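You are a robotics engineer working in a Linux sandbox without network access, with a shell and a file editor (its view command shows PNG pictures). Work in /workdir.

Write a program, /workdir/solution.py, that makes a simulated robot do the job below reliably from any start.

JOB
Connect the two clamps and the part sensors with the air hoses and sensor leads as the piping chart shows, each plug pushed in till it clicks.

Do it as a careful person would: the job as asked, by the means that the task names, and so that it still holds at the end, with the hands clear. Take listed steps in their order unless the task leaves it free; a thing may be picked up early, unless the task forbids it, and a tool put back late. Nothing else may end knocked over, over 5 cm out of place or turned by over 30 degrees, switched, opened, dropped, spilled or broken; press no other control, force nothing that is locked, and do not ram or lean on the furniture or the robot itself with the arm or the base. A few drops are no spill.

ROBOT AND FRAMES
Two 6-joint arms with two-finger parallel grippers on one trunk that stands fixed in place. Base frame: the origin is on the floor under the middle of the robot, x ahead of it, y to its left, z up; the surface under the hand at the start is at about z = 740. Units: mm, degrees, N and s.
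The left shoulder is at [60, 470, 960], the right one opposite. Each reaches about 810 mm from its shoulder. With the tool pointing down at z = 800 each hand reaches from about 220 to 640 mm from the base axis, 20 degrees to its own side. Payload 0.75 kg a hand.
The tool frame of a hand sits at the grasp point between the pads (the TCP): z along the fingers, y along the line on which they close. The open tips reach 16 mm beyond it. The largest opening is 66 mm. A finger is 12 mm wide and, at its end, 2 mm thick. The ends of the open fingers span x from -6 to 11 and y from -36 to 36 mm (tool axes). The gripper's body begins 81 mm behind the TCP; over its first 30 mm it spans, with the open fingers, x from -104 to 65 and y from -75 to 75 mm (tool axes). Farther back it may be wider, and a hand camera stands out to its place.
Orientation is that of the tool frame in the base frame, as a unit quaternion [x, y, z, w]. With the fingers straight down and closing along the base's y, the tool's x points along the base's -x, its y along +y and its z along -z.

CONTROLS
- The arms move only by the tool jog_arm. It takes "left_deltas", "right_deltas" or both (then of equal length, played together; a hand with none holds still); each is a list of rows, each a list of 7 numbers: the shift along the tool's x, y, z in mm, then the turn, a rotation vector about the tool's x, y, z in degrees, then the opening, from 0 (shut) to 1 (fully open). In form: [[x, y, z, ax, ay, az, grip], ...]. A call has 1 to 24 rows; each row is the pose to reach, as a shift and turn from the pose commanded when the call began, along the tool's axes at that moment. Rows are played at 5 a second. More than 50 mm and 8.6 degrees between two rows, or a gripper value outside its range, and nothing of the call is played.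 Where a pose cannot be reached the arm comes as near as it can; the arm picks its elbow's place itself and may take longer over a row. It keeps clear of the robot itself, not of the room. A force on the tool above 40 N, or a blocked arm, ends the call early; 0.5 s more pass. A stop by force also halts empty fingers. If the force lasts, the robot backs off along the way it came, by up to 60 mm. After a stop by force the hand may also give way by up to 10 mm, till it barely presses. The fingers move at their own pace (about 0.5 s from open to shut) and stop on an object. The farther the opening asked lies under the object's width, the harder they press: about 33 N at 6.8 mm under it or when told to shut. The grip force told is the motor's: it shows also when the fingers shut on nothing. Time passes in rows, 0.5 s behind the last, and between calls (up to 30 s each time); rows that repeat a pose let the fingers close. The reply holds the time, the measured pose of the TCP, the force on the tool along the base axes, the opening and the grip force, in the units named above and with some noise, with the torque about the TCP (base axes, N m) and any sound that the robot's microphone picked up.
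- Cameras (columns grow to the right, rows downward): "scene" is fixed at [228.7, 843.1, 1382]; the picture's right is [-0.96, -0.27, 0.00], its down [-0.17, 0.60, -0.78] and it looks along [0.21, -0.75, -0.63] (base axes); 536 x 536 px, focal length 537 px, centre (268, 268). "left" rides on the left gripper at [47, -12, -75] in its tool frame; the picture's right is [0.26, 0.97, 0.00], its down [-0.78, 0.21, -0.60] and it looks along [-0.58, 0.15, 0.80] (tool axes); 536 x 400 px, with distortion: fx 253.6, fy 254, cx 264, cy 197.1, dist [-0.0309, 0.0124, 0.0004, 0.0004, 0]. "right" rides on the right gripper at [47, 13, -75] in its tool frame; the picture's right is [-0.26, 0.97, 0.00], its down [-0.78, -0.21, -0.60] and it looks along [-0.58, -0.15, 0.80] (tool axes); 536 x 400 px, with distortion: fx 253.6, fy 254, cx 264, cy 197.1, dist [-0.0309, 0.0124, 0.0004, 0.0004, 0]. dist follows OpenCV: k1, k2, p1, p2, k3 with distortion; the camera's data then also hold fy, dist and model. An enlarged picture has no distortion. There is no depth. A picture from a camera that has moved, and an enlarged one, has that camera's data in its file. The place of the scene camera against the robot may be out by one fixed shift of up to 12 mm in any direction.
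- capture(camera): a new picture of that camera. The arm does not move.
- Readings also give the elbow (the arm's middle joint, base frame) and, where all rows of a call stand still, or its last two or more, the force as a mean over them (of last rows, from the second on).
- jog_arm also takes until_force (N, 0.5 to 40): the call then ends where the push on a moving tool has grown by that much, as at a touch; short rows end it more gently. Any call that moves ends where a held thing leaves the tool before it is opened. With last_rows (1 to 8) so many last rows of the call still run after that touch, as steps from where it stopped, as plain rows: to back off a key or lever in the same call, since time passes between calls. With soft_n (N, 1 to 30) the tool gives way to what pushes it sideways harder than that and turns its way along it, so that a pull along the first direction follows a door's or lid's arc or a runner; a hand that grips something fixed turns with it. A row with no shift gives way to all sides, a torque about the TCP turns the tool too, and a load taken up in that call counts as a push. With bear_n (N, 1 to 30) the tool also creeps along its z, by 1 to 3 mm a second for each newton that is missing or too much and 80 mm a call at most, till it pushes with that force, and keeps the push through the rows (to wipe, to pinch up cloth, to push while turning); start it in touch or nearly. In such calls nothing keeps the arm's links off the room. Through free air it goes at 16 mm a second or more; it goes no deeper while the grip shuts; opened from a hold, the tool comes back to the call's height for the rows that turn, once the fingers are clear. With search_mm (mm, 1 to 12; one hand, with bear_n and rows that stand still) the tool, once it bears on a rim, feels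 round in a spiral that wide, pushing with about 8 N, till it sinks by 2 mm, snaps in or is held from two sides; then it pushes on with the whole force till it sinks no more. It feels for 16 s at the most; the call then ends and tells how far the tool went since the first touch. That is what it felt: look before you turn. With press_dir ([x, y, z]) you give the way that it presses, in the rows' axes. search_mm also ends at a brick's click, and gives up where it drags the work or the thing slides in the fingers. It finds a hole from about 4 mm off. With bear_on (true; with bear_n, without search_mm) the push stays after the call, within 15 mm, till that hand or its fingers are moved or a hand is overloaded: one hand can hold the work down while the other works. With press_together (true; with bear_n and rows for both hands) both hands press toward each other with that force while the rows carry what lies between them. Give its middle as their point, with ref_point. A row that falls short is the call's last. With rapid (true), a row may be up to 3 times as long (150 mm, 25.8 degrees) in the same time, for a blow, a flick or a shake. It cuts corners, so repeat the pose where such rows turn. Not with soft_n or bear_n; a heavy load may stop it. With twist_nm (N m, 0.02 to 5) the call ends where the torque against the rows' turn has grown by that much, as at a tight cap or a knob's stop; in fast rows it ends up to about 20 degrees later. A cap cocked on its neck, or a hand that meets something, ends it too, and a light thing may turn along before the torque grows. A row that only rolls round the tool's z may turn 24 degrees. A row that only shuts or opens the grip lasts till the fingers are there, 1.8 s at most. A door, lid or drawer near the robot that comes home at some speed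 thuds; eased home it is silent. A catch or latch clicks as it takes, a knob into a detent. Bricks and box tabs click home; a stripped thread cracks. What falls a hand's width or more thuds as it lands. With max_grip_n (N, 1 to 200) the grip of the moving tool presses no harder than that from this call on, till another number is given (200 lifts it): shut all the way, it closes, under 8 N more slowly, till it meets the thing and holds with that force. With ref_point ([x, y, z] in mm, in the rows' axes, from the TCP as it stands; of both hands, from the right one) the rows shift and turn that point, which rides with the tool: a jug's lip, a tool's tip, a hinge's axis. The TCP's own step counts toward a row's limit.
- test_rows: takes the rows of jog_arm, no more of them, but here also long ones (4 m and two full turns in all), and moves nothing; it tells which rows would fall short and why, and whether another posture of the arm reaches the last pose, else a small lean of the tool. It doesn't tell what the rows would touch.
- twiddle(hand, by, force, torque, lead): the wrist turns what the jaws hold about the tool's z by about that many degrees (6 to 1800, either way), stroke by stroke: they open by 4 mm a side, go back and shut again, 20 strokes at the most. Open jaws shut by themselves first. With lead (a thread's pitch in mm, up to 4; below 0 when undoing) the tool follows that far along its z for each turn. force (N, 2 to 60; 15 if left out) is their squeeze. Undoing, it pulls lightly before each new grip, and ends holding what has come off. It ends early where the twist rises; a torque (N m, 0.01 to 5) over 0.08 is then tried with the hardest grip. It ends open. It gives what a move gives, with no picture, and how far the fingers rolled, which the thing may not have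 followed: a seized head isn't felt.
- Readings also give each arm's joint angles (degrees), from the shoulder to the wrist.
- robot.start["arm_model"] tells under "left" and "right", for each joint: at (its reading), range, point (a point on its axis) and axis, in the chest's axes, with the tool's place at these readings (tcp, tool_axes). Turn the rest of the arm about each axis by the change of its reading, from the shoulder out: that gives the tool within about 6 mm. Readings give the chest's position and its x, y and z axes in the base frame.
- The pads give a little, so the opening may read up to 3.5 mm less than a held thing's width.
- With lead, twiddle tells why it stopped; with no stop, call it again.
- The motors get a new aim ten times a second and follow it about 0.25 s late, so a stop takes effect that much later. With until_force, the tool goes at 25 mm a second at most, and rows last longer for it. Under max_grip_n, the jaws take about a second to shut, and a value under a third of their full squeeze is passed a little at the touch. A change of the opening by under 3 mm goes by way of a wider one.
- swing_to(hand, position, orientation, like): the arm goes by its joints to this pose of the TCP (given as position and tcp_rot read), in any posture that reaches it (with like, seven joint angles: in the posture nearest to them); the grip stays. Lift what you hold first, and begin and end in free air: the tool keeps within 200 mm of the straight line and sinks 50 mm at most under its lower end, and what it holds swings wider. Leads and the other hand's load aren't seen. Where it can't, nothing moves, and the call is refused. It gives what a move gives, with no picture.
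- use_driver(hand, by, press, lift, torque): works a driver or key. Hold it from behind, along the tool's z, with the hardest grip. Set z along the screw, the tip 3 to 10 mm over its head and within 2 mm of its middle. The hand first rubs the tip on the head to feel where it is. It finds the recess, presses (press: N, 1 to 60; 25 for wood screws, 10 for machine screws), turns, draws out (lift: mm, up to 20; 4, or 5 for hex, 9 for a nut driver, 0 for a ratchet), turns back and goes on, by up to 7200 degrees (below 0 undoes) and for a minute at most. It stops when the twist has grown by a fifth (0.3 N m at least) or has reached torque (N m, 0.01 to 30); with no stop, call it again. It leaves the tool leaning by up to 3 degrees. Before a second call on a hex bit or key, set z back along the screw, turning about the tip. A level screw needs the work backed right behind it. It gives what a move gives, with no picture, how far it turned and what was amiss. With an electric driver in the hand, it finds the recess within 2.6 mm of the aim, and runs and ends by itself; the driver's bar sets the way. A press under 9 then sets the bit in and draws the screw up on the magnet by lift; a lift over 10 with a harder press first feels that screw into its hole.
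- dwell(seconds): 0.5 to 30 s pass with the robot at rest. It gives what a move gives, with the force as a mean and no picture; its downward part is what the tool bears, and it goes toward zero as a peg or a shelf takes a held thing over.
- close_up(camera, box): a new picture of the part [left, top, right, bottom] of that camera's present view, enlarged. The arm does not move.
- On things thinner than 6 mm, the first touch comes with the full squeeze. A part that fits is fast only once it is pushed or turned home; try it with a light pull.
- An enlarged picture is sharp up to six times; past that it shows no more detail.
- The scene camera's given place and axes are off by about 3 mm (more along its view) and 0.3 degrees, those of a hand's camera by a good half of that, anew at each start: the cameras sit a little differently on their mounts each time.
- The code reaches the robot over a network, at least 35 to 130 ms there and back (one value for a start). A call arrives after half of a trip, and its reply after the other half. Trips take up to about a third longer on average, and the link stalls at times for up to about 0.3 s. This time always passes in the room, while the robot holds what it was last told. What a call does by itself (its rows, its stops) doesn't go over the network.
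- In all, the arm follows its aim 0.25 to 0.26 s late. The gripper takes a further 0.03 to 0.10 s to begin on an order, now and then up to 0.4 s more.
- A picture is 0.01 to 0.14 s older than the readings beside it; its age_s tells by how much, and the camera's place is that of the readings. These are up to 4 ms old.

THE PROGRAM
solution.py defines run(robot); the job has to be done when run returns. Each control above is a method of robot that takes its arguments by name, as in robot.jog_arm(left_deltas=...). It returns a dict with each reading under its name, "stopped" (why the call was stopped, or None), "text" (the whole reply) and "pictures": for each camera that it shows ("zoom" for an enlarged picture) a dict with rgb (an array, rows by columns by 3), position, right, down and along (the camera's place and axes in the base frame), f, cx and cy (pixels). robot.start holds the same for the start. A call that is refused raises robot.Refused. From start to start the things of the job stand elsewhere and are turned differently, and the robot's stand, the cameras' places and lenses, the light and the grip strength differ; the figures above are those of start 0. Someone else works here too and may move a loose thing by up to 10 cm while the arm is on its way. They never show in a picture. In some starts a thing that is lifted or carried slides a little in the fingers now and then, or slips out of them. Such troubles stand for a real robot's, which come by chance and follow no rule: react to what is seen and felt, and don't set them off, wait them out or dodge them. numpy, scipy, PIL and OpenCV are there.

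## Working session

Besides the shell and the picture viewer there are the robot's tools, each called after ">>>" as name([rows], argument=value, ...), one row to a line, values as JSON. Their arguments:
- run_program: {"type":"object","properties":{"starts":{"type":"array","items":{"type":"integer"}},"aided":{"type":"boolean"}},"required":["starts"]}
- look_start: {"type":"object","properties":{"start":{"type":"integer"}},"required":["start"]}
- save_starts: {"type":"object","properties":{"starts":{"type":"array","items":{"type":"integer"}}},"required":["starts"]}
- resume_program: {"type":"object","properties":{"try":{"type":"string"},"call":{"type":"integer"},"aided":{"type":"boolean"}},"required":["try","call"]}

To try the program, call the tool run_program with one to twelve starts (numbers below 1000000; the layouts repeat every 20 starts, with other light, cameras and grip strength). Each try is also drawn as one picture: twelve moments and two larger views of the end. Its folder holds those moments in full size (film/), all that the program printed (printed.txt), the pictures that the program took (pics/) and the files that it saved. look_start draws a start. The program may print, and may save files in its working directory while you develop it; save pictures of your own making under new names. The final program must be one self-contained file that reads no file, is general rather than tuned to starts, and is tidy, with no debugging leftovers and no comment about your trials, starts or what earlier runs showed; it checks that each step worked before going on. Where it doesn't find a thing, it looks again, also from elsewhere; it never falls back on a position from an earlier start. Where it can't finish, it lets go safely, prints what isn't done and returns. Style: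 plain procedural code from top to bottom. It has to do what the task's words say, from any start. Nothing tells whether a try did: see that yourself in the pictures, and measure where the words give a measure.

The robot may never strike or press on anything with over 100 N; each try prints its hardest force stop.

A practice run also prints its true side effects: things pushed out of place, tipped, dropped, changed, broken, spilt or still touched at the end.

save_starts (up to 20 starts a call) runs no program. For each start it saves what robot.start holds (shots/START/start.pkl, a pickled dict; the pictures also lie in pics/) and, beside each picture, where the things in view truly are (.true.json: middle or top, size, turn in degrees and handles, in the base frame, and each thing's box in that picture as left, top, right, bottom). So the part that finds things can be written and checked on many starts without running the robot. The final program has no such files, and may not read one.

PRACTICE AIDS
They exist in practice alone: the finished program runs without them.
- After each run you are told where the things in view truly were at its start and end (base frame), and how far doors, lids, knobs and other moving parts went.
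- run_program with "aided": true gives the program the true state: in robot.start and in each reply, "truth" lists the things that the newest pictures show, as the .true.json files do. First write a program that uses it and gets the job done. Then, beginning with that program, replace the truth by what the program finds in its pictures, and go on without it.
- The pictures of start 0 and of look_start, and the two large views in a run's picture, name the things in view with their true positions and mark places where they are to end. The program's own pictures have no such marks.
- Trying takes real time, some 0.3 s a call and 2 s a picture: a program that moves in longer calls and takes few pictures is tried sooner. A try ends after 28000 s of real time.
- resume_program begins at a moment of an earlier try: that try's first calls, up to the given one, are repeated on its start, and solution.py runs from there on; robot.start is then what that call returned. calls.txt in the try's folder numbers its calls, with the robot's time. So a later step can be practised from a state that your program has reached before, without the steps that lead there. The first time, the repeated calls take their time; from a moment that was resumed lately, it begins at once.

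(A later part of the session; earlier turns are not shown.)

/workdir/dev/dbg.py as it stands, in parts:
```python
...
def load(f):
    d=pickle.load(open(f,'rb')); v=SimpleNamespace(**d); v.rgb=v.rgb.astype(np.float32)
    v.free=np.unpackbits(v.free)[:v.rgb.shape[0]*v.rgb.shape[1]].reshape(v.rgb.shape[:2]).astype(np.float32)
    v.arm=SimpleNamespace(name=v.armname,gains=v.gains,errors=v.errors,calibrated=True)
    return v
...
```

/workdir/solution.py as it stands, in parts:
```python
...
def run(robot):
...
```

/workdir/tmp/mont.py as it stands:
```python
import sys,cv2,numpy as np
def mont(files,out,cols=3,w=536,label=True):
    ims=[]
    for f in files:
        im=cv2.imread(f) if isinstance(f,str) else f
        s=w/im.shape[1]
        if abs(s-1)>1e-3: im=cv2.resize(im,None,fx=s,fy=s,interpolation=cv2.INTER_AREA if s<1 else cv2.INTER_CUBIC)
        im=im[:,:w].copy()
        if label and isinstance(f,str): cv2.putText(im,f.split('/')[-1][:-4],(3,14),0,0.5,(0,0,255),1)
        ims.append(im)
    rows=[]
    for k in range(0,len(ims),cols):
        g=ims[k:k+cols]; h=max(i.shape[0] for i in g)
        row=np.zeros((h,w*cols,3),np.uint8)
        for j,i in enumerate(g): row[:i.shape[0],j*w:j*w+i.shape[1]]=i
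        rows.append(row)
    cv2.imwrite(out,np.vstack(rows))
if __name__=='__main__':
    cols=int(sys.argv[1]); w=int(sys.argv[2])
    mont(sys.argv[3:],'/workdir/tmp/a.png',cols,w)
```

>>> run_program(starts=[0,5,6,2,14,3,1,19], aided=true)

```text
start 0: the program ran to its end; ended at 89 s after 50 calls; force stops 0; side effects: none; picture: runs/011_start0/film.png
truly, at the start (base frame, mm): blue air hose middle [259.0, 287.0, 744.0]; blue hose plug middle [262.0, 462.0, 748.0], turned -80.0 degrees; blue hose plug middle [256.0, 112.0, 748.0], turned -119.0 degrees; black air hose middle [296.0, 238.0, 744.0]; black hose plug middle [302.0, 413.0, 748.0], turned -129.0 degrees; black hose plug middle [290.0, 63.0, 748.0], turned -74.0 degrees; yellow sensor lead middle [387.0, 290.0, 744.0]; yellow sensor plug middle [372.0, 469.0, 748.0], turned -180.0 degrees; yellow sensor plug middle [407.0, 113.0, 748.0], turned -17.0 degrees; yellow sensor lead middle [403.0, 198.0, 744.0]; yellow sensor plug middle [411.0, 377.0, 748.0], turned -109.0 degrees; yellow sensor plug middle [393.0, 20.0, 748.0], turned -88.0 degrees; blue air hose middle [249.0, -128.0, 744.0]; blue hose plug middle [233.0, 46.0, 748.0], turned -75.0 degrees; blue hose plug middle [265.0, -302.0, 748.0], turned -110.0 degrees; black air hose middle [279.0, -212.0, 744.0]
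truly, at the end (base frame, mm): blue air hose middle [259.0, 287.0, 744.0]; blue hose plug middle [262.0, 462.0, 748.0], turned -80.0 degrees; blue hose plug middle [256.0, 112.0, 748.0], turned -119.0 degrees; black air hose middle [296.0, 238.0, 744.0]; black hose plug middle [302.0, 413.0, 748.0], turned -129.0 degrees; black hose plug middle [290.0, 63.0, 748.0], turned -74.0 degrees; yellow sensor lead middle [387.0, 290.0, 744.0]; yellow sensor plug middle [372.0, 469.0, 748.0], turned -180.0 degrees; yellow sensor plug middle [407.0, 113.0, 748.0], turned -17.0 degrees; yellow sensor lead middle [403.0, 198.0, 744.0]; yellow sensor plug middle [411.0, 377.0, 748.0], turned -109.0 degrees; yellow sensor plug middle [393.0, 20.0, 748.0], turned -88.0 degrees; blue air hose middle [249.0, -128.0, 744.0]; blue hose plug middle [233.0, 46.0, 748.0], turned -75.0 degrees; blue hose plug middle [265.0, -302.0, 748.0], turned -110.0 degrees; black air hose middle [279.0, -212.0, 744.0]

start 5: the program ran to its end; ended at 89 s after 48 calls; force stops 0; side effects: none; picture: runs/011_start5/film.png
truly, at the start (base frame, mm): blue air hose middle [251.0, 210.0, 744.0]; blue hose plug middle [252.0, 385.0, 748.0], turned -79.0 degrees; blue hose plug middle [250.0, 35.0, 748.0], turned -118.0 degrees; black air hose middle [301.0, 236.0, 744.0]; black hose plug middle [303.0, 411.0, 748.0], turned -128.0 degrees; black hose plug middle [299.0, 61.0, 748.0], turned -72.0 degrees; yellow sensor lead middle [353.0, 221.0, 744.0]; yellow sensor plug middle [351.0, 400.0, 748.0], turned -105.0 degrees; yellow sensor plug middle [355.0, 42.0, 748.0], turned -72.0 degrees; yellow sensor lead middle [414.0, 296.0, 744.0]; yellow sensor plug middle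 [421.0, 118.0, 748.0], turned -101.0 degrees; blue air hose middle [264.0, -226.0, 744.0]; blue hose plug middle [268.0, -51.0, 748.0], turned -80.0 degrees; blue hose plug middle [261.0, -401.0, 748.0], turned -119.0 degrees; black air hose middle [303.0, -222.0, 744.0]; black hose plug middle [303.0, -47.0, 748.0], turned -126.0 degrees
truly, at the end (base frame, mm): blue air hose middle [251.0, 210.0, 744.0]; blue hose plug middle [252.0, 385.0, 748.0], turned -79.0 degrees; blue hose plug middle [250.0, 35.0, 748.0], turned -118.0 degrees; black air hose middle [301.0, 236.0, 744.0]; black hose plug middle [303.0, 411.0, 748.0], turned -128.0 degrees; black hose plug middle [299.0, 61.0, 748.0], turned -72.0 degrees; yellow sensor lead middle [353.0, 221.0, 744.0]; yellow sensor plug middle [351.0, 400.0, 748.0], turned -105.0 degrees; yellow sensor plug middle [355.0, 42.0, 748.0], turned -72.0 degrees; yellow sensor lead middle [414.0, 296.0, 744.0]; yellow sensor plug middle [441.0, 472.0, 748.0], turned -122.0 degrees; yellow sensor plug middle [421.0, 118.0, 748.0], turned -101.0 degrees; blue air hose middle [264.0, -226.0, 744.0]; blue hose plug middle [268.0, -51.0, 748.0], turned -80.0 degrees; blue hose plug middle [261.0, -401.0, 748.0], turned -119.0 degrees; black air hose middle [303.0, -222.0, 744.0]

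start 6: the program crashed; ended at 10 s after 7 calls; force stops 0; side effects: none; picture: runs/011_start6/film.png
truly, at the start (base frame, mm): blue air hose middle [247.0, 132.0, 744.0]; blue hose plug middle [252.0, 307.0, 748.0], turned -80.0 degrees; blue hose plug middle [242.0, -43.0, 748.0], turned -120.0 degrees; black air hose middle [353.0, 192.0, 746.0]; black hose plug middle [330.0, 365.0, 748.0], turned -83.0 degrees; black hose plug middle [368.0, 17.0, 748.0], turned 11.0 degrees; yellow sensor lead middle [347.0, 102.0, 744.0]; yellow sensor plug middle [357.0, 280.0, 748.0], turned 94.0 degrees; yellow sensor plug middle [349.0, -77.0, 748.0], turned -62.0 degrees; yellow sensor lead middle [404.0, 127.0, 744.0]; yellow sensor plug middle [397.0, 306.0, 748.0], turned -103.0 degrees; yellow sensor plug middle [412.0, -52.0, 748.0], turned -71.0 degrees; blue air hose middle [253.0, -356.0, 744.0]; blue hose plug middle [243.0, -181.0, 748.0], turned -75.0 degrees; blue hose plug middle [263.0, -530.0, 748.0], turned -115.0 degrees; black air hose middle [302.0, -340.0, 744.0]
truly, at the end (base frame, mm): blue air hose middle [247.0, 132.0, 744.0]; blue hose plug middle [252.0, 307.0, 748.0], turned -80.0 degrees; blue hose plug middle [242.0, -43.0, 748.0], turned -120.0 degrees; black air hose middle [353.0, 192.0, 746.0]; black hose plug middle [330.0, 365.0, 748.0], turned -83.0 degrees; black hose plug middle [368.0, 17.0, 748.0], turned 11.0 degrees; yellow sensor lead middle [347.0, 102.0, 744.0]; yellow sensor plug middle [357.0, 280.0, 748.0], turned 94.0 degrees; yellow sensor plug middle [349.0, -77.0, 748.0], turned -62.0 degrees; yellow sensor lead middle [404.0, 127.0, 744.0]; yellow sensor plug middle [397.0, 306.0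, 748.0], turned -103.0 degrees; yellow sensor plug middle [412.0, -52.0, 748.0], turned -71.0 degrees; blue air hose middle [253.0, -356.0, 744.0]; blue hose plug middle [243.0, -181.0, 748.0], turned -75.0 degrees; blue hose plug middle [263.0, -530.0, 748.0], turned -115.0 degrees; black air hose middle [302.0, -340.0, 744.0]
Traceback (most recent call last):
  File "solution.py", line 7, in run
    M.make_way(cell,arm); M.learn_arm(cell,arm)
                          ~~~~~~~~~~~^^^^^^^^^^
  File "/workdir/dev/main.py", line 661, in learn_arm
    raise Trouble(f"the {arm.name} camera sees too little of the plate")
main.Trouble: the left camera sees too little of the plate

start 2: the program ran to its end; ended at 74 s after 42 calls; force stops 0; side effects: none; picture: runs/011_start2/film.png
truly, at the start (base frame, mm): blue air hose middle [313.0, 334.0, 744.0]; blue hose plug middle [319.0, 509.0, 748.0], turned -81.0 degrees; blue hose plug middle [308.0, 159.0, 748.0], turned -120.0 degrees; black air hose middle [507.0, 339.0, 781.0]; black hose plug middle [467.0, 500.0, 750.0], turned -76.0 degrees; black hose plug middle [610.0, 205.0, 798.0], turned -7.0 degrees; yellow sensor lead middle [400.0, 284.0, 744.0]; yellow sensor plug middle [400.0, 463.0, 748.0], turned -106.0 degrees; yellow sensor plug middle [399.0, 105.0, 748.0], turned -73.0 degrees; yellow sensor lead middle [457.0, 257.0, 744.0]; yellow sensor plug middle [462.0, 436.0, 748.0], turned -115.0 degrees; yellow sensor plug middle [455.0, 78.0, 748.0], turned -25.0 degrees; blue air hose middle [290.0, -136.0, 744.0]; blue hose plug middle [299.0, 38.0, 748.0], turned -82.0 degrees; blue hose plug middle [280.0, -311.0, 748.0], turned -121.0 degrees; black air hose middle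 [342.0, -193.0, 744.0]
truly, at the end (base frame, mm): blue air hose middle [313.0, 334.0, 744.0]; blue hose plug middle [319.0, 509.0, 748.0], turned -81.0 degrees; blue hose plug middle [308.0, 159.0, 748.0], turned -120.0 degrees; black air hose middle [507.0, 339.0, 781.0]; black hose plug middle [467.0, 500.0, 750.0], turned -76.0 degrees; black hose plug middle [610.0, 205.0, 798.0], turned -7.0 degrees; yellow sensor lead middle [400.0, 284.0, 744.0]; yellow sensor plug middle [400.0, 463.0, 748.0], turned -106.0 degrees; yellow sensor plug middle [399.0, 105.0, 748.0], turned -73.0 degrees; yellow sensor lead middle [457.0, 257.0, 744.0]; yellow sensor plug middle [462.0, 436.0, 748.0], turned -115.0 degrees; yellow sensor plug middle [455.0, 78.0, 748.0], turned -25.0 degrees; blue air hose middle [290.0, -136.0, 744.0]; blue hose plug middle [299.0, 38.0, 748.0], turned -82.0 degrees; blue hose plug middle [280.0, -311.0, 748.0], turned -121.0 degrees; black air hose middle [342.0, -193.0, 744.0]

start 14: the program ran to its end; ended at 76 s after 44 calls; force stops 0; side effects: none; picture: runs/011_start14/film.png
truly, at the start (base frame, mm): blue air hose middle [373.0, 241.0, 746.0]; blue hose plug middle [432.0, 405.0, 748.0], turned -17.0 degrees; blue hose plug middle [286.0, 91.0, 748.0], turned 145.0 degrees; black air hose middle [383.0, 255.0, 751.0]; black hose plug middle [412.0, 424.0, 748.0], turned -3.0 degrees; black hose plug middle [301.0, 105.0, 763.0], turned 138.0 degrees; yellow sensor lead middle [356.0, 176.0, 744.0]; yellow sensor plug middle [325.0, 352.0, 748.0], turned -91.0 degrees; yellow sensor plug middle [391.0, 1.0, 748.0], turned -55.0 degrees; yellow sensor lead middle [457.0, 191.0, 744.0]; yellow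 sensor plug middle [474.0, 369.0, 748.0], turned -111.0 degrees; yellow sensor plug middle [439.0, 13.0, 748.0], turned -79.0 degrees; blue air hose middle [310.0, -341.0, 744.0]; blue hose plug middle [311.0, -166.0, 748.0], turned -79.0 degrees; blue hose plug middle [309.0, -516.0, 748.0], turned -118.0 degrees; black air hose middle [336.0, -265.0, 744.0]
truly, at the end (base frame, mm): blue air hose middle [373.0, 241.0, 746.0]; blue hose plug middle [432.0, 405.0, 748.0], turned -17.0 degrees; blue hose plug middle [286.0, 91.0, 748.0], turned 145.0 degrees; black air hose middle [383.0, 255.0, 751.0]; black hose plug middle [412.0, 424.0, 748.0], turned -3.0 degrees; black hose plug middle [301.0, 105.0, 763.0], turned 138.0 degrees; yellow sensor lead middle [356.0, 176.0, 744.0]; yellow sensor plug middle [325.0, 352.0, 748.0], turned -91.0 degrees; yellow sensor plug middle [391.0, 1.0, 748.0], turned -55.0 degrees; yellow sensor lead middle [457.0, 191.0, 744.0]; yellow sensor plug middle [474.0, 369.0, 748.0], turned -111.0 degrees; yellow sensor plug middle [439.0, 13.0, 748.0], turned -79.0 degrees; blue air hose middle [310.0, -341.0, 744.0]; blue hose plug middle [311.0, -166.0, 748.0], turned -79.0 degrees; blue hose plug middle [309.0, -516.0, 748.0], turned -118.0 degrees; black air hose middle [336.0, -265.0, 744.0]

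start 3: the program crashed; ended at 10 s after 7 calls; force stops 0; side effects: none; picture: runs/011_start3/film.png
truly, at the start (base frame, mm): blue air hose middle [355.0, 230.0, 744.0]; blue hose plug middle [349.0, 405.0, 748.0], turned -78.0 degrees; blue hose plug middle [361.0, 55.0, 748.0], turned -113.0 degrees; black air hose middle [278.0, 140.0, 744.0]; black hose plug middle [273.0, 315.0, 748.0], turned -125.0 degrees; black hose plug middle [284.0, -35.0, 748.0], turned -70.0 degrees; yellow sensor lead middle [330.0, 108.0, 744.0]; yellow sensor plug middle [329.0, 287.0, 748.0], turned -105.0 degrees; yellow sensor plug middle [332.0, -71.0, 748.0], turned -73.0 degrees; yellow sensor lead middle [396.0, 115.0, 744.0]; yellow sensor plug middle [379.0, 293.0, 748.0], turned -100.0 degrees; yellow sensor plug middle [413.0, -64.0, 748.0], turned -68.0 degrees; blue air hose middle [241.0, -339.0, 744.0]; blue hose plug middle [245.0, -164.0, 748.0], turned -80.0 degrees; blue hose plug middle [238.0, -514.0, 748.0], turned -119.0 degrees; black air hose middle [398.0, -401.0, 746.0]
truly, at the end (base frame, mm): blue air hose middle [355.0, 230.0, 744.0]; blue hose plug middle [349.0, 405.0, 748.0], turned -78.0 degrees; blue hose plug middle [361.0, 55.0, 748.0], turned -113.0 degrees; black air hose middle [278.0, 140.0, 744.0]; black hose plug middle [273.0, 315.0, 748.0], turned -125.0 degrees; black hose plug middle [284.0, -35.0, 748.0], turned -70.0 degrees; yellow sensor lead middle [330.0, 108.0, 744.0]; yellow sensor plug middle [329.0, 287.0, 748.0], turned -105.0 degrees; yellow sensor plug middle [332.0, -71.0, 748.0], turned -73.0 degrees; yellow sensor lead middle [396.0, 115.0, 744.0]; yellow sensor plug middle [379.0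, 293.0, 748.0], turned -100.0 degrees; yellow sensor plug middle [413.0, -64.0, 748.0], turned -68.0 degrees; blue air hose middle [241.0, -339.0, 744.0]; blue hose plug middle [245.0, -164.0, 748.0], turned -80.0 degrees; blue hose plug middle [238.0, -514.0, 748.0], turned -119.0 degrees; black air hose middle [398.0, -401.0, 746.0]
Traceback (most recent call last):
  File "solution.py", line 7, in run
    M.make_way(cell,arm); M.learn_arm(cell,arm)
                          ~~~~~~~~~~~^^^^^^^^^^
  File "/workdir/dev/main.py", line 661, in learn_arm
    raise Trouble(f"the {arm.name} camera sees too little of the plate")
main.Trouble: the left camera sees too little of the plate

start 1: the program crashed; ended at 10 s after 7 calls; force stops 0; side effects: none; picture: runs/011_start1/film.png
truly, at the start (base frame, mm): blue air hose middle [300.0, 79.0, 744.0]; blue hose plug middle [314.0, 254.0, 748.0], turned -83.0 degrees; blue hose plug middle [287.0, -95.0, 748.0], turned -122.0 degrees; black air hose middle [351.0, 46.0, 744.0]; black hose plug middle [361.0, 221.0, 748.0], turned -131.0 degrees; black hose plug middle [341.0, -129.0, 748.0], turned -75.0 degrees; yellow sensor lead middle [422.0, 142.0, 744.0]; yellow sensor plug middle [390.0, 318.0, 748.0], turned -115.0 degrees; yellow sensor plug middle [458.0, -34.0, 748.0], turned -77.0 degrees; yellow sensor lead middle [451.0, 51.0, 744.0]; yellow sensor plug middle [442.0, -128.0, 748.0], turned -83.0 degrees; blue air hose middle [299.0, -402.0, 744.0]; blue hose plug middle [308.0, -227.0, 748.0], turned -82.0 degrees; blue hose plug middle [291.0, -577.0, 748.0], turned -121.0 degrees; black air hose middle [359.0, -381.0, 744.0]; black hose plug middle [362.0, -206.0, 748.0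], turned -128.0 degrees
truly, at the end (base frame, mm): blue air hose middle [300.0, 79.0, 744.0]; blue hose plug middle [314.0, 254.0, 748.0], turned -83.0 degrees; blue hose plug middle [287.0, -95.0, 748.0], turned -122.0 degrees; black air hose middle [351.0, 46.0, 744.0]; black hose plug middle [361.0, 221.0, 748.0], turned -131.0 degrees; black hose plug middle [341.0, -129.0, 748.0], turned -75.0 degrees; yellow sensor lead middle [422.0, 142.0, 744.0]; yellow sensor plug middle [390.0, 318.0, 748.0], turned -115.0 degrees; yellow sensor plug middle [458.0, -34.0, 748.0], turned -77.0 degrees; yellow sensor lead middle [451.0, 51.0, 744.0]; yellow sensor plug middle [459.0, 229.0, 748.0], turned -111.0 degrees; yellow sensor plug middle [442.0, -128.0, 748.0], turned -83.0 degrees; blue air hose middle [299.0, -402.0, 744.0]; blue hose plug middle [308.0, -227.0, 748.0], turned -82.0 degrees; blue hose plug middle [291.0, -577.0, 748.0], turned -121.0 degrees; black air hose middle [359.0, -381.0, 744.0]
Traceback (most recent call last):
  File "solution.py", line 7, in run
    M.make_way(cell,arm); M.learn_arm(cell,arm)
                          ~~~~~~~~~~~^^^^^^^^^^
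  File "/workdir/dev/main.py", line 661, in learn_arm
    raise Trouble(f"the {arm.name} camera sees too little of the plate")
main.Trouble: the left camera sees too little of the plate

start 19: the program crashed; ended at 17 s after 11 calls; force stops 0; side effects: none; picture: runs/011_start19/film.png
truly, at the start (base frame, mm): blue air hose middle [245.0, 109.0, 744.0]; blue hose plug middle [230.0, 284.0, 748.0], turned -74.0 degrees; blue hose plug middle [260.0, -65.0, 748.0], turned -113.0 degrees; black air hose middle [307.0, 107.0, 744.0]; black hose plug middle [306.0, 282.0, 748.0], turned -127.0 degrees; black hose plug middle [307.0, -68.0, 748.0], turned -72.0 degrees; yellow sensor lead middle [344.0, 71.0, 744.0]; yellow sensor plug middle [344.0, 250.0, 748.0], turned -106.0 degrees; yellow sensor plug middle [344.0, -108.0, 748.0], turned -73.0 degrees; yellow sensor lead middle [406.0, 58.0, 744.0]; yellow sensor plug middle [432.0, 236.0, 748.0], turned -114.0 degrees; yellow sensor plug middle [380.0, -119.0, 748.0], turned -81.0 degrees; blue air hose middle [255.0, -416.0, 744.0]; blue hose plug middle [253.0, -241.0, 748.0], turned -78.0 degrees; blue hose plug middle [257.0, -591.0, 748.0], turned -117.0 degrees; black air hose middle [280.0, -323.0, 744.0]
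truly, at the end (base frame, mm): blue air hose middle [245.0, 109.0, 744.0]; blue hose plug middle [230.0, 284.0, 748.0], turned -74.0 degrees; black air hose middle [307.0, 107.0, 744.0]; black hose plug middle [306.0, 282.0, 748.0], turned -127.0 degrees; black hose plug middle [307.0, -68.0, 748.0], turned -72.0 degrees; yellow sensor lead middle [344.0, 71.0, 744.0]; yellow sensor plug middle [344.0, 250.0, 748.0], turned -106.0 degrees; yellow sensor plug middle [344.0, -108.0, 748.0], turned -73.0 degrees; yellow sensor lead middle [406.0, 58.0, 744.0]; yellow sensor plug middle [432.0, 236.0, 748.0], turned -114.0 degrees; yellow sensor plug middle [380.0, -119.0, 748.0], turned -81.0 degrees; blue air hose middle [255.0, -416.0, 744.0]; blue hose plug middle [257.0, -591.0, 748.0], turned -117.0 degrees; black air hose middle [280.0, -323.0, 744.0]; black hose plug middle [276.0, -498.0, 748.0], turned -73.0 degrees; yellow sensor lead middle [426.0, -444.0, 744.0]
Traceback (most recent call last):
  File "solution.py", line 7, in run
    M.make_way(cell,arm); M.learn_arm(cell,arm)
                          ~~~~~~~~~~~^^^^^^^^^^
  File "/workdir/dev/main.py", line 661, in learn_arm
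    raise Trouble(f"the {arm.name} camera sees too little of the plate")
main.Trouble: the left camera sees too little of the plate
```

```bash
cd /workdir; cut -c1-210 runs/011_start0/log.txt | head -70; grep -h place runs/011*/log.txt
```

```text
[c1 v0 2s]   drive right [300.0, -500.0, 1110.0] len 369 err [-3.4, 0.4, -1.8] dq [-1.01, -0.36, 0.65, 1.21, 0.23, -1.16] q [-8.0, -22.0, 103.0, 1.0, 100.0, -8.0] F [-1.7, 1.4, -4.7]
[c2 v0 3s]   drive left [390.0, 130.0, 1050.0] len 65 err [0.7, 0.9, 0.1] dq [0.32, 0.41, -0.62, -0.53, 0.63, 0.06] q [-41.0, 35.0, 41.0, -11.0, 115.0, -45.0] F [-9.9, 8.6, -5.4]
[c3 v1 5s]   sight left rims 53 False moved [0.0, -0.0, 0.0] [0.0, -0.0, -0.0] 0.5s
[c4 v1 7s]   drive left [394.0, 88.0, 1014.0] len 56 err [5.6, -7.2, -10.9] dq [-0.12, 0.8, 0.42, 0.32, -2.64, 0.01] q [-46.0, 56.0, 12.0, -8.0, 125.0, -30.0] F [2.6, -0.3, -2.2]
[c5 v2 9s]   sight left rims 296 True moved [-1.09, 3.52, -0.57] [2.7, 0.9, 3.0] 0.6s
[c6 v2 12s]   drive left [467.0, 197.0, 990.0] len 125 err [-3.5, -0.1, 5.2] dq [-0.3, -0.33, -0.25, 0.26, 1.01, 0.37] q [-46.0, 44.0, 43.0, 33.0, 114.0, 62.0] F [6.3, -6.8, 0.0]
[c7 v3 13s]   sight left rims 343 True moved [0.34, 0.68, -1.06] [1.3, 2.2, -0.2] 0.1s
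[c8 v3 15s]   drive left [338.0, 160.0, 990.0] len 131 err [-0.9, 3.3, 2.8] dq [0.26, -1.05, 0.87, -0.16, -0.46, -0.5] q [-54.0, 5.0, 98.0, 13.0, 68.0, -58.0] F [4.4, -5.2, 1.0]
[c9 v4 18s]   sight left rims 268 True moved [-0.09, 0.02, 0.13] [0.1, 0.5, 2.1] 0.1s
[c10 v4 20s]   drive left [339.0, 30.0, 990.0] len 133 err [-0.0, 1.3, -1.1] dq [0.0, 0.06, 0.11, 0.05, 0.26, 0.1] q [-71.0, 23.0, 80.0, 41.0, 68.0, -84.0] F [-1.9, 6.7, -0.1]
[c11 v5 22s]   sight left rims 413 True moved [0.2, -0.2, 0.18] [1.6, -0.1, 0.5] 0.1s
[c12 v5 25s]   drive left [510.0, 161.0, 990.0] len 214 err [-0.1, -2.2, -0.3] dq [-0.13, 0.26, -0.32, -0.28, -0.02, -0.12] q [-24.0, 43.0, 42.0, -30.0, 97.0, -87.0] F [-3.9, 1.7, -1.2]
[c13 v6 27s]   sight left rims 306 True moved [-0.36, 0.19, -0.42] [-2.5, -2.6, -0.9] 0.1s
[c14 v6 28s]   drive left [401.0, 147.0, 990.0] len 109 err [2.0, 0.6, -1.0] dq [0.14, 0.32, -0.3, 0.19, 0.09, 0.05] q [-43.0, 23.0, 72.0, 0.0, 85.0, -73.0] F [7.1, -7.0, 1.5]
[c15 v7 30s]   sight left rims 305 True moved [0.04, 0.11, 0.03] [-0.8, 0.6, -0.2] 0.1s
[c15 v7 30s] place [515.3   9.  739.6] 0.6583963635635475 left [0.01, 0.33, -0.11, 3.26, 1.22, -1.93, -0.12, -0.19, 0.06, -0.08, 0.02, -0.21, -0.17] [-0.3 -0.5 -0.5] gains [1.01, 1.0, 0.95]
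[c16 v7 32s]   drive left [300.0, 500.0, 1110.0] len 386 err [-3.7, 0.4, -2.4] dq [1.34, -0.59, 0.95, -1.38, -0.12, 1.12] q [8.0, -22.0, 103.0, -1.0, 99.0, 8.0] F [0.7, -1.1, -3.4]
[c17 v7 35s]   drive right [390.0, -130.0, 1050.0] len 388 err [-4.0, 7.1, -6.3] dq [1.27, 0.97, -0.49, -0.82, 0.03, 1.54] q [43.0, 36.0, 42.0, 10.0, 114.0, 47.0] F [-8.2, -9.7, -5.3]
[c18 v8 37s]   sight right rims 206 True moved [3.33, 0.05, -0.65] [-6.4, 2.8, -7.0] 0.6s
[c19 v8 40s]   drive right [447.0, -196.0, 990.0] len 114 err [0.9, 0.6, 1.4] dq [0.03, -0.11, -0.13, -0.14, -0.21, -0.21] q [47.0, 40.0, 51.0, -32.0, 111.0, -59.0] F [2.2, 0.6, 2.1]
[c20 v9 41s]   sight right rims 341 True moved [-0.13, -0.1, -1.13] [-0.7, -1.6, 1.3] 0.1s
[c21 v9 44s]   drive right [325.0, -152.0, 990.0] len 133 err [-0.1, -0.8, -0.1] dq [0.03, 0.04, -0.04, -0.15, 0.3, 0.19] q [56.0, 6.0, 97.0, -13.0, 69.0, 60.0] F [5.1, 6.4, 0.4]
[c22 v10 47s]   sight right rims 264 True moved [-0.17, 0.0, -0.3] [2.1, 0.3, 0.1] 0.1s
[c23 v10 48s]   drive right [328.0, -21.0, 990.0] len 130 err [-0.5, -2.6, -0.9] dq [-0.0, -0.29, 0.65, -0.12, -0.01, 0.09] q [73.0, 24.0, 79.0, -41.0, 69.0, 85.0] F [-2.4, -8.5, -0.9]
[c24 v11 50s]   sight right rims 416 True moved [-0.07, -0.14, -0.16] [0.6, 0.2, 0.6] 0.1s
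[c25 v11 53s]   drive right [502.0, -151.0, 990.0] len 216 err [1.3, 3.0, -1.0] dq [0.1, 0.52, -0.64, 0.38, -0.2, -0.0] q [25.0, 42.0, 44.0, 30.0, 95.0, 88.0] F [-12.3, -5.9, -3.1]
[c26 v12 54s]   sight right rims 330 True moved [0.2, 0.24, 0.05] [-1.2, 0.2, -0.1] 0.2s
[c27 v12 56s]   drive right [395.0, -137.0, 990.0] len 109 err [1.5, -1.3, -1.5] dq [-0.21, 0.14, 0.07, -0.06, -0.1, -0.41] q [45.0, 23.0, 71.0, -0.0, 86.0, 74.0] F [7.1, 7.6, 1.8]
[c28 v13 58s]   sight right rims 310 True moved [0.1, -0.32, -0.01] [1.3, 0.4, -0.4] 0.2s
[c28 v13 58s] place [507.5   0.7 738.8] -0.2231165310101259 right [-0.92, -0.04, 0.19, 2.22, 1.33, -1.4, -0.4, 0.02, -0.64, 0.12, 0.01, -0.13, -0.13] [ 0.9 -0.2 -0.5] gains [1.03, 1.0, 0.9]
[c29 v13 59s]   drive right [322.0, -259.0, 1000.0] len 141 err [-3.3, 1.1, 2.6] dq [0.32, -0.8, 0.43, 0.14, -0.08, -0.08] q [18.0, -1.0, 111.0, 38.0, 81.0, 68.0] F [6.1, 2.9, 0.7]
[c30 v14 61s]   sight right rims 86 True moved [0.13, 0.2, -0.04] [-0.0, -0.0, -0.0] 0.1s
[c31 v14 62s]   drive right [322.0, -99.0, 1000.0] len 159 err [1.5, -2.0, -2.3] dq [-0.18, 0.22, 0.01, -0.36, 0.21, 0.27] q [49.0, 9.0, 92.0, 14.0, 64.0, 135.0] F [-4.1, -5.6, -1.4]
[c32 v15 64s]   sight right rims 108 True moved [0.02, 0.01, -0.05] [0.2, 0.3, 0.2] 0.1s
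[c33 v15 65s]   drive right [442.0, -179.0, 1000.0] len 142 err [-1.1, 1.7, -0.0] dq [0.26, 0.02, -0.03, -0.04, 0.0, 0.05] q [34.0, 12.0, 88.0, 10.0, 62.0, 151.0] F [-6.9, -4.0, -2.9]
[c34 v16 66s]   sight right rims 198 True moved [0.1, -0.13, 0.03] [0.4, 0.4, -0.1] 0.1s
[c34 v16 66s] blue [ 266. -313.  748.] plan 2.590853267670044 right 56.0 [0.21, 0.02, 0.98]
[c36 v16 72s]   drive right [271.0, -261.0, 830.0] len 255 err [1.6, 3.8, 1.5] dq [0.08, -0.16, -0.52, 0.17, -0.1, 0.17] q [54.0, 26.0, 108.0, -14.0, 79.0, -38.0] F [-0.2, 1.2, 2.7]
[c38 v17 76s]   drive right [300.0, -500.0, 1110.0] len 370 err [-3.7, 0.1, -5.4] dq [-0.86, -0.32, 1.32, 0.92, -0.2, -0.84] q [-8.0, -22.0, 103.0, 1.0, 99.0, -8.0] F [-0.1, 1.2, -3.3]
[c39 v17 79s]   drive left [324.0, 261.0, 1000.0] len 262 err [-0.5, -5.2, -0.5] dq [-1.36, 0.43, -0.14, 1.36, -0.19, -1.11] q [-53.0, 15.0, 90.0, 25.0, 105.0, 37.0] F [-3.7, 5.2, -1.1]
[c40 v18 80s]   sight left rims 146 True moved [0.07, 0.08, 0.02] [0.0, -0.4, 0.2] 0.1s
[c41 v18 82s]   drive left [324.0, 421.0, 1000.0] len 165 err [0.6, -2.2, 0.4] dq [0.15, -0.04, -0.23, -0.74, -0.22, 0.52] q [-24.0, -12.0, 116.0, 18.0, 83.0, 63.0] F [5.8, -2.8, 0.9]
[c42 v19 84s]   sight left rims 249 True moved [0.04, 0.05, 0.21] [0.3, 1.1, 0.7] 0.1s
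[c43 v19 86s]   drive left [204.0, 341.0, 1000.0] len 144 err [1.2, 2.2, -0.2] dq [0.04, -0.15, 0.2, 0.66, -0.08, -0.51] q [-47.0, -17.0, 122.0, 5.0, 95.0, 13.0] F [1.9, 0.1, 2.5]
[c44 v20 87s]   sight left rims 182 True moved [-0.14, 0.01, 0.21] [0.0, -0.8, -0.5] 0.1s
[c44 v20 87s] blue [262. 473. 748.] plan 1.9698438211442755 left 56.0 [0.11, 0.0, 0.99]
[c45 v20 89s]   drive left [267.0, 422.0, 830.0] len 197 err [1.1, -3.3, -0.5] dq [-0.34, 0.27, -0.45, -0.32, -0.01, 0.36] q [-36.0, 10.0, 136.0, 27.0, 62.0, 38.0] F [0.8, -1.3, 2.7]
[c46 v21 91s] black [302.5 424.  748. ] plan 1.5288735491635386 left 56.0 [0.0, -0.0, 1.0]
[c47 v21 93s]   drive left [300.0, 373.0, 830.0] len 56 err [-0.8, -0.7, 0.7] dq [-0.46, 0.01, 0.02, 0.23, 0.32, -0.67] q [-42.0, 15.0, 128.0, 29.0, 64.0, 31.0] F [-0.2, -1.1, 2.7]
[c48 v22 94s] yellow [371. 480. 748.] plan 1.5700102405895364 left 56.0 [0.0, 0.0, 1.0]
[c49 v22 98s]   drive left [376.0, 429.0, 830.0] len 95 err [-1.0, 1.2, -0.6] dq [0.29, 0.03, 0.05, -0.32, 0.02, 0.5] q [-25.0, 21.0, 118.0, 32.0, 64.0, 40.0] F [1.1, -1.9, 2.6]
[c50 v23 100s] place [507.6   0.8 738.9] -0.2133454398976552
[c15 v7 30s] place [515.3   9.  739.6] 0.6583963635635475 left [0.01, 0.33, -0.11, 3.26, 1.22, -1.93, -0.12, -0.19, 0.06, -0.08, 0.02, -0.21, -0.17] [-0.3 -0.5 -0.5] gains [1.01, 1.0, 0.95]
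[c28 v13 58s] place [507.5   0.7 738.8] -0.2231165310101259 right [-0.92, -0.04, 0.19, 2.22, 1.33, -1.4, -0.4, 0.02, -0.64, 0.12, 0.01, -0.13, -0.13] [ 0.9 -0.2 -0.5] gains [1.03, 1.0, 0.9]
[c50 v23 100s] place [507.6   0.8 738.9] -0.2133454398976552
[c11 v5 22s] place [568.7 -48.  739.4] 0.16550904245504805 left [0.02, 0.06, -0.13, 0.27, -1.47, -0.6, -0.11, -0.21, 0.19, -0.05, 0.11, -0.01, 0.01] [-1.   2.   0.6] gains [1.03, 1.0, 0.92]
[c22 v10 46s] place [563.4 -52.6 739.1] -0.5057512003352429 right [-0.86, -0.84, 0.66, 1.65, -0.08, 4.13, 0.37, 0.0, 0.2, 0.08, 0.02, -0.16, -0.1] [ 0.5 -0.2 -1.2] gains [0.99, 1.0, 0.94]
[c44 v20 87s] place [563.8 -53.  739.5] -0.550240383879417
[c11 v5 25s] place [556.   42.1 739.7] -0.882281781323577 left [-0.05, 0.02, -0.2, -1.81, 0.39, -2.05, 0.35, -0.14, -0.22, 0.02, -0.01, 0.14, 0.09] [-0.   1.7  0.6] gains [1.01, 1.0, 0.96]
[c20 v9 42s] place [565.   52.9 739.8] 0.3065051535899194 right [1.13, 0.34, -0.61, -2.12, -1.21, 1.05, -0.14, -0.25, 0.05, -0.12, 0.03, 0.01, 0.02] [-0.1  0.5  0.3] gains [1.02, 1.0, 0.97]
[c42 v19 83s] place [564.8  53.  739.7] 0.4069961456776183
[c13 v6 28s] place [512.8   1.7 739.7] -0.22286199327684153 left [0.02, -0.29, 1.08, 0.24, -1.56, -0.02, -0.0, -0.31, -0.77, -0.14, 0.02, 0.19, 0.17] [-1.  -0.8 -0.6] gains [0.97, 1.0, 0.99]
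[c26 v12 55s] place [516.3   4.8 738.8] 0.2013624321855078 right [-2.18, -0.6, 0.29, 6.72, -1.2, -0.11, -0.16, -0.11, -0.03, -0.09, 0.2, 0.04, -0.0] [ 1.1  0.4 -1.2] gains [0.84, 1.0, 1.07]
[c48 v22 99s] place [516.1   4.9 739. ] 0.2248220520355195
```

```bash
cd /workdir; cat > tmp/v.py <<'E'
import sys,pickle,cv2,glob
sys.path.insert(0,'/workdir/tmp')
from mont import mont
cols=int(sys.argv[1]); w=int(sys.argv[2]); ims=[]
for a in sys.argv[3:]:
    if ':' in a: run,a=a.split(':')
    for n in a.split(','):
        if n.startswith('s'):
            f=glob.glob(f'/workdir/runs/{run}/s{int(n[1:]):04d}*.png')[0]; im=cv2.imread(f); t=f.split('/')[-1][:-4]
        else:
            p=pickle.load(open(f'/workdir/runs/{run}/v{int(n):03d}.pkl','rb')); im=p['rgb'][:,:,::-1].copy(); t=f"{n} {p['armname'][0]} {p['tag']}"
        cv2.putText(im,f"{run[-2:]} {t}",(3,14),0,0.5,(0,0,255),1); ims.append(im)
mont(ims,'/workdir/tmp/a.png',cols,w)
E
python3 tmp/v.py 3 536 011_start0:14,15,16,18,19,20,21,22,23
```

```text
(no output)
```

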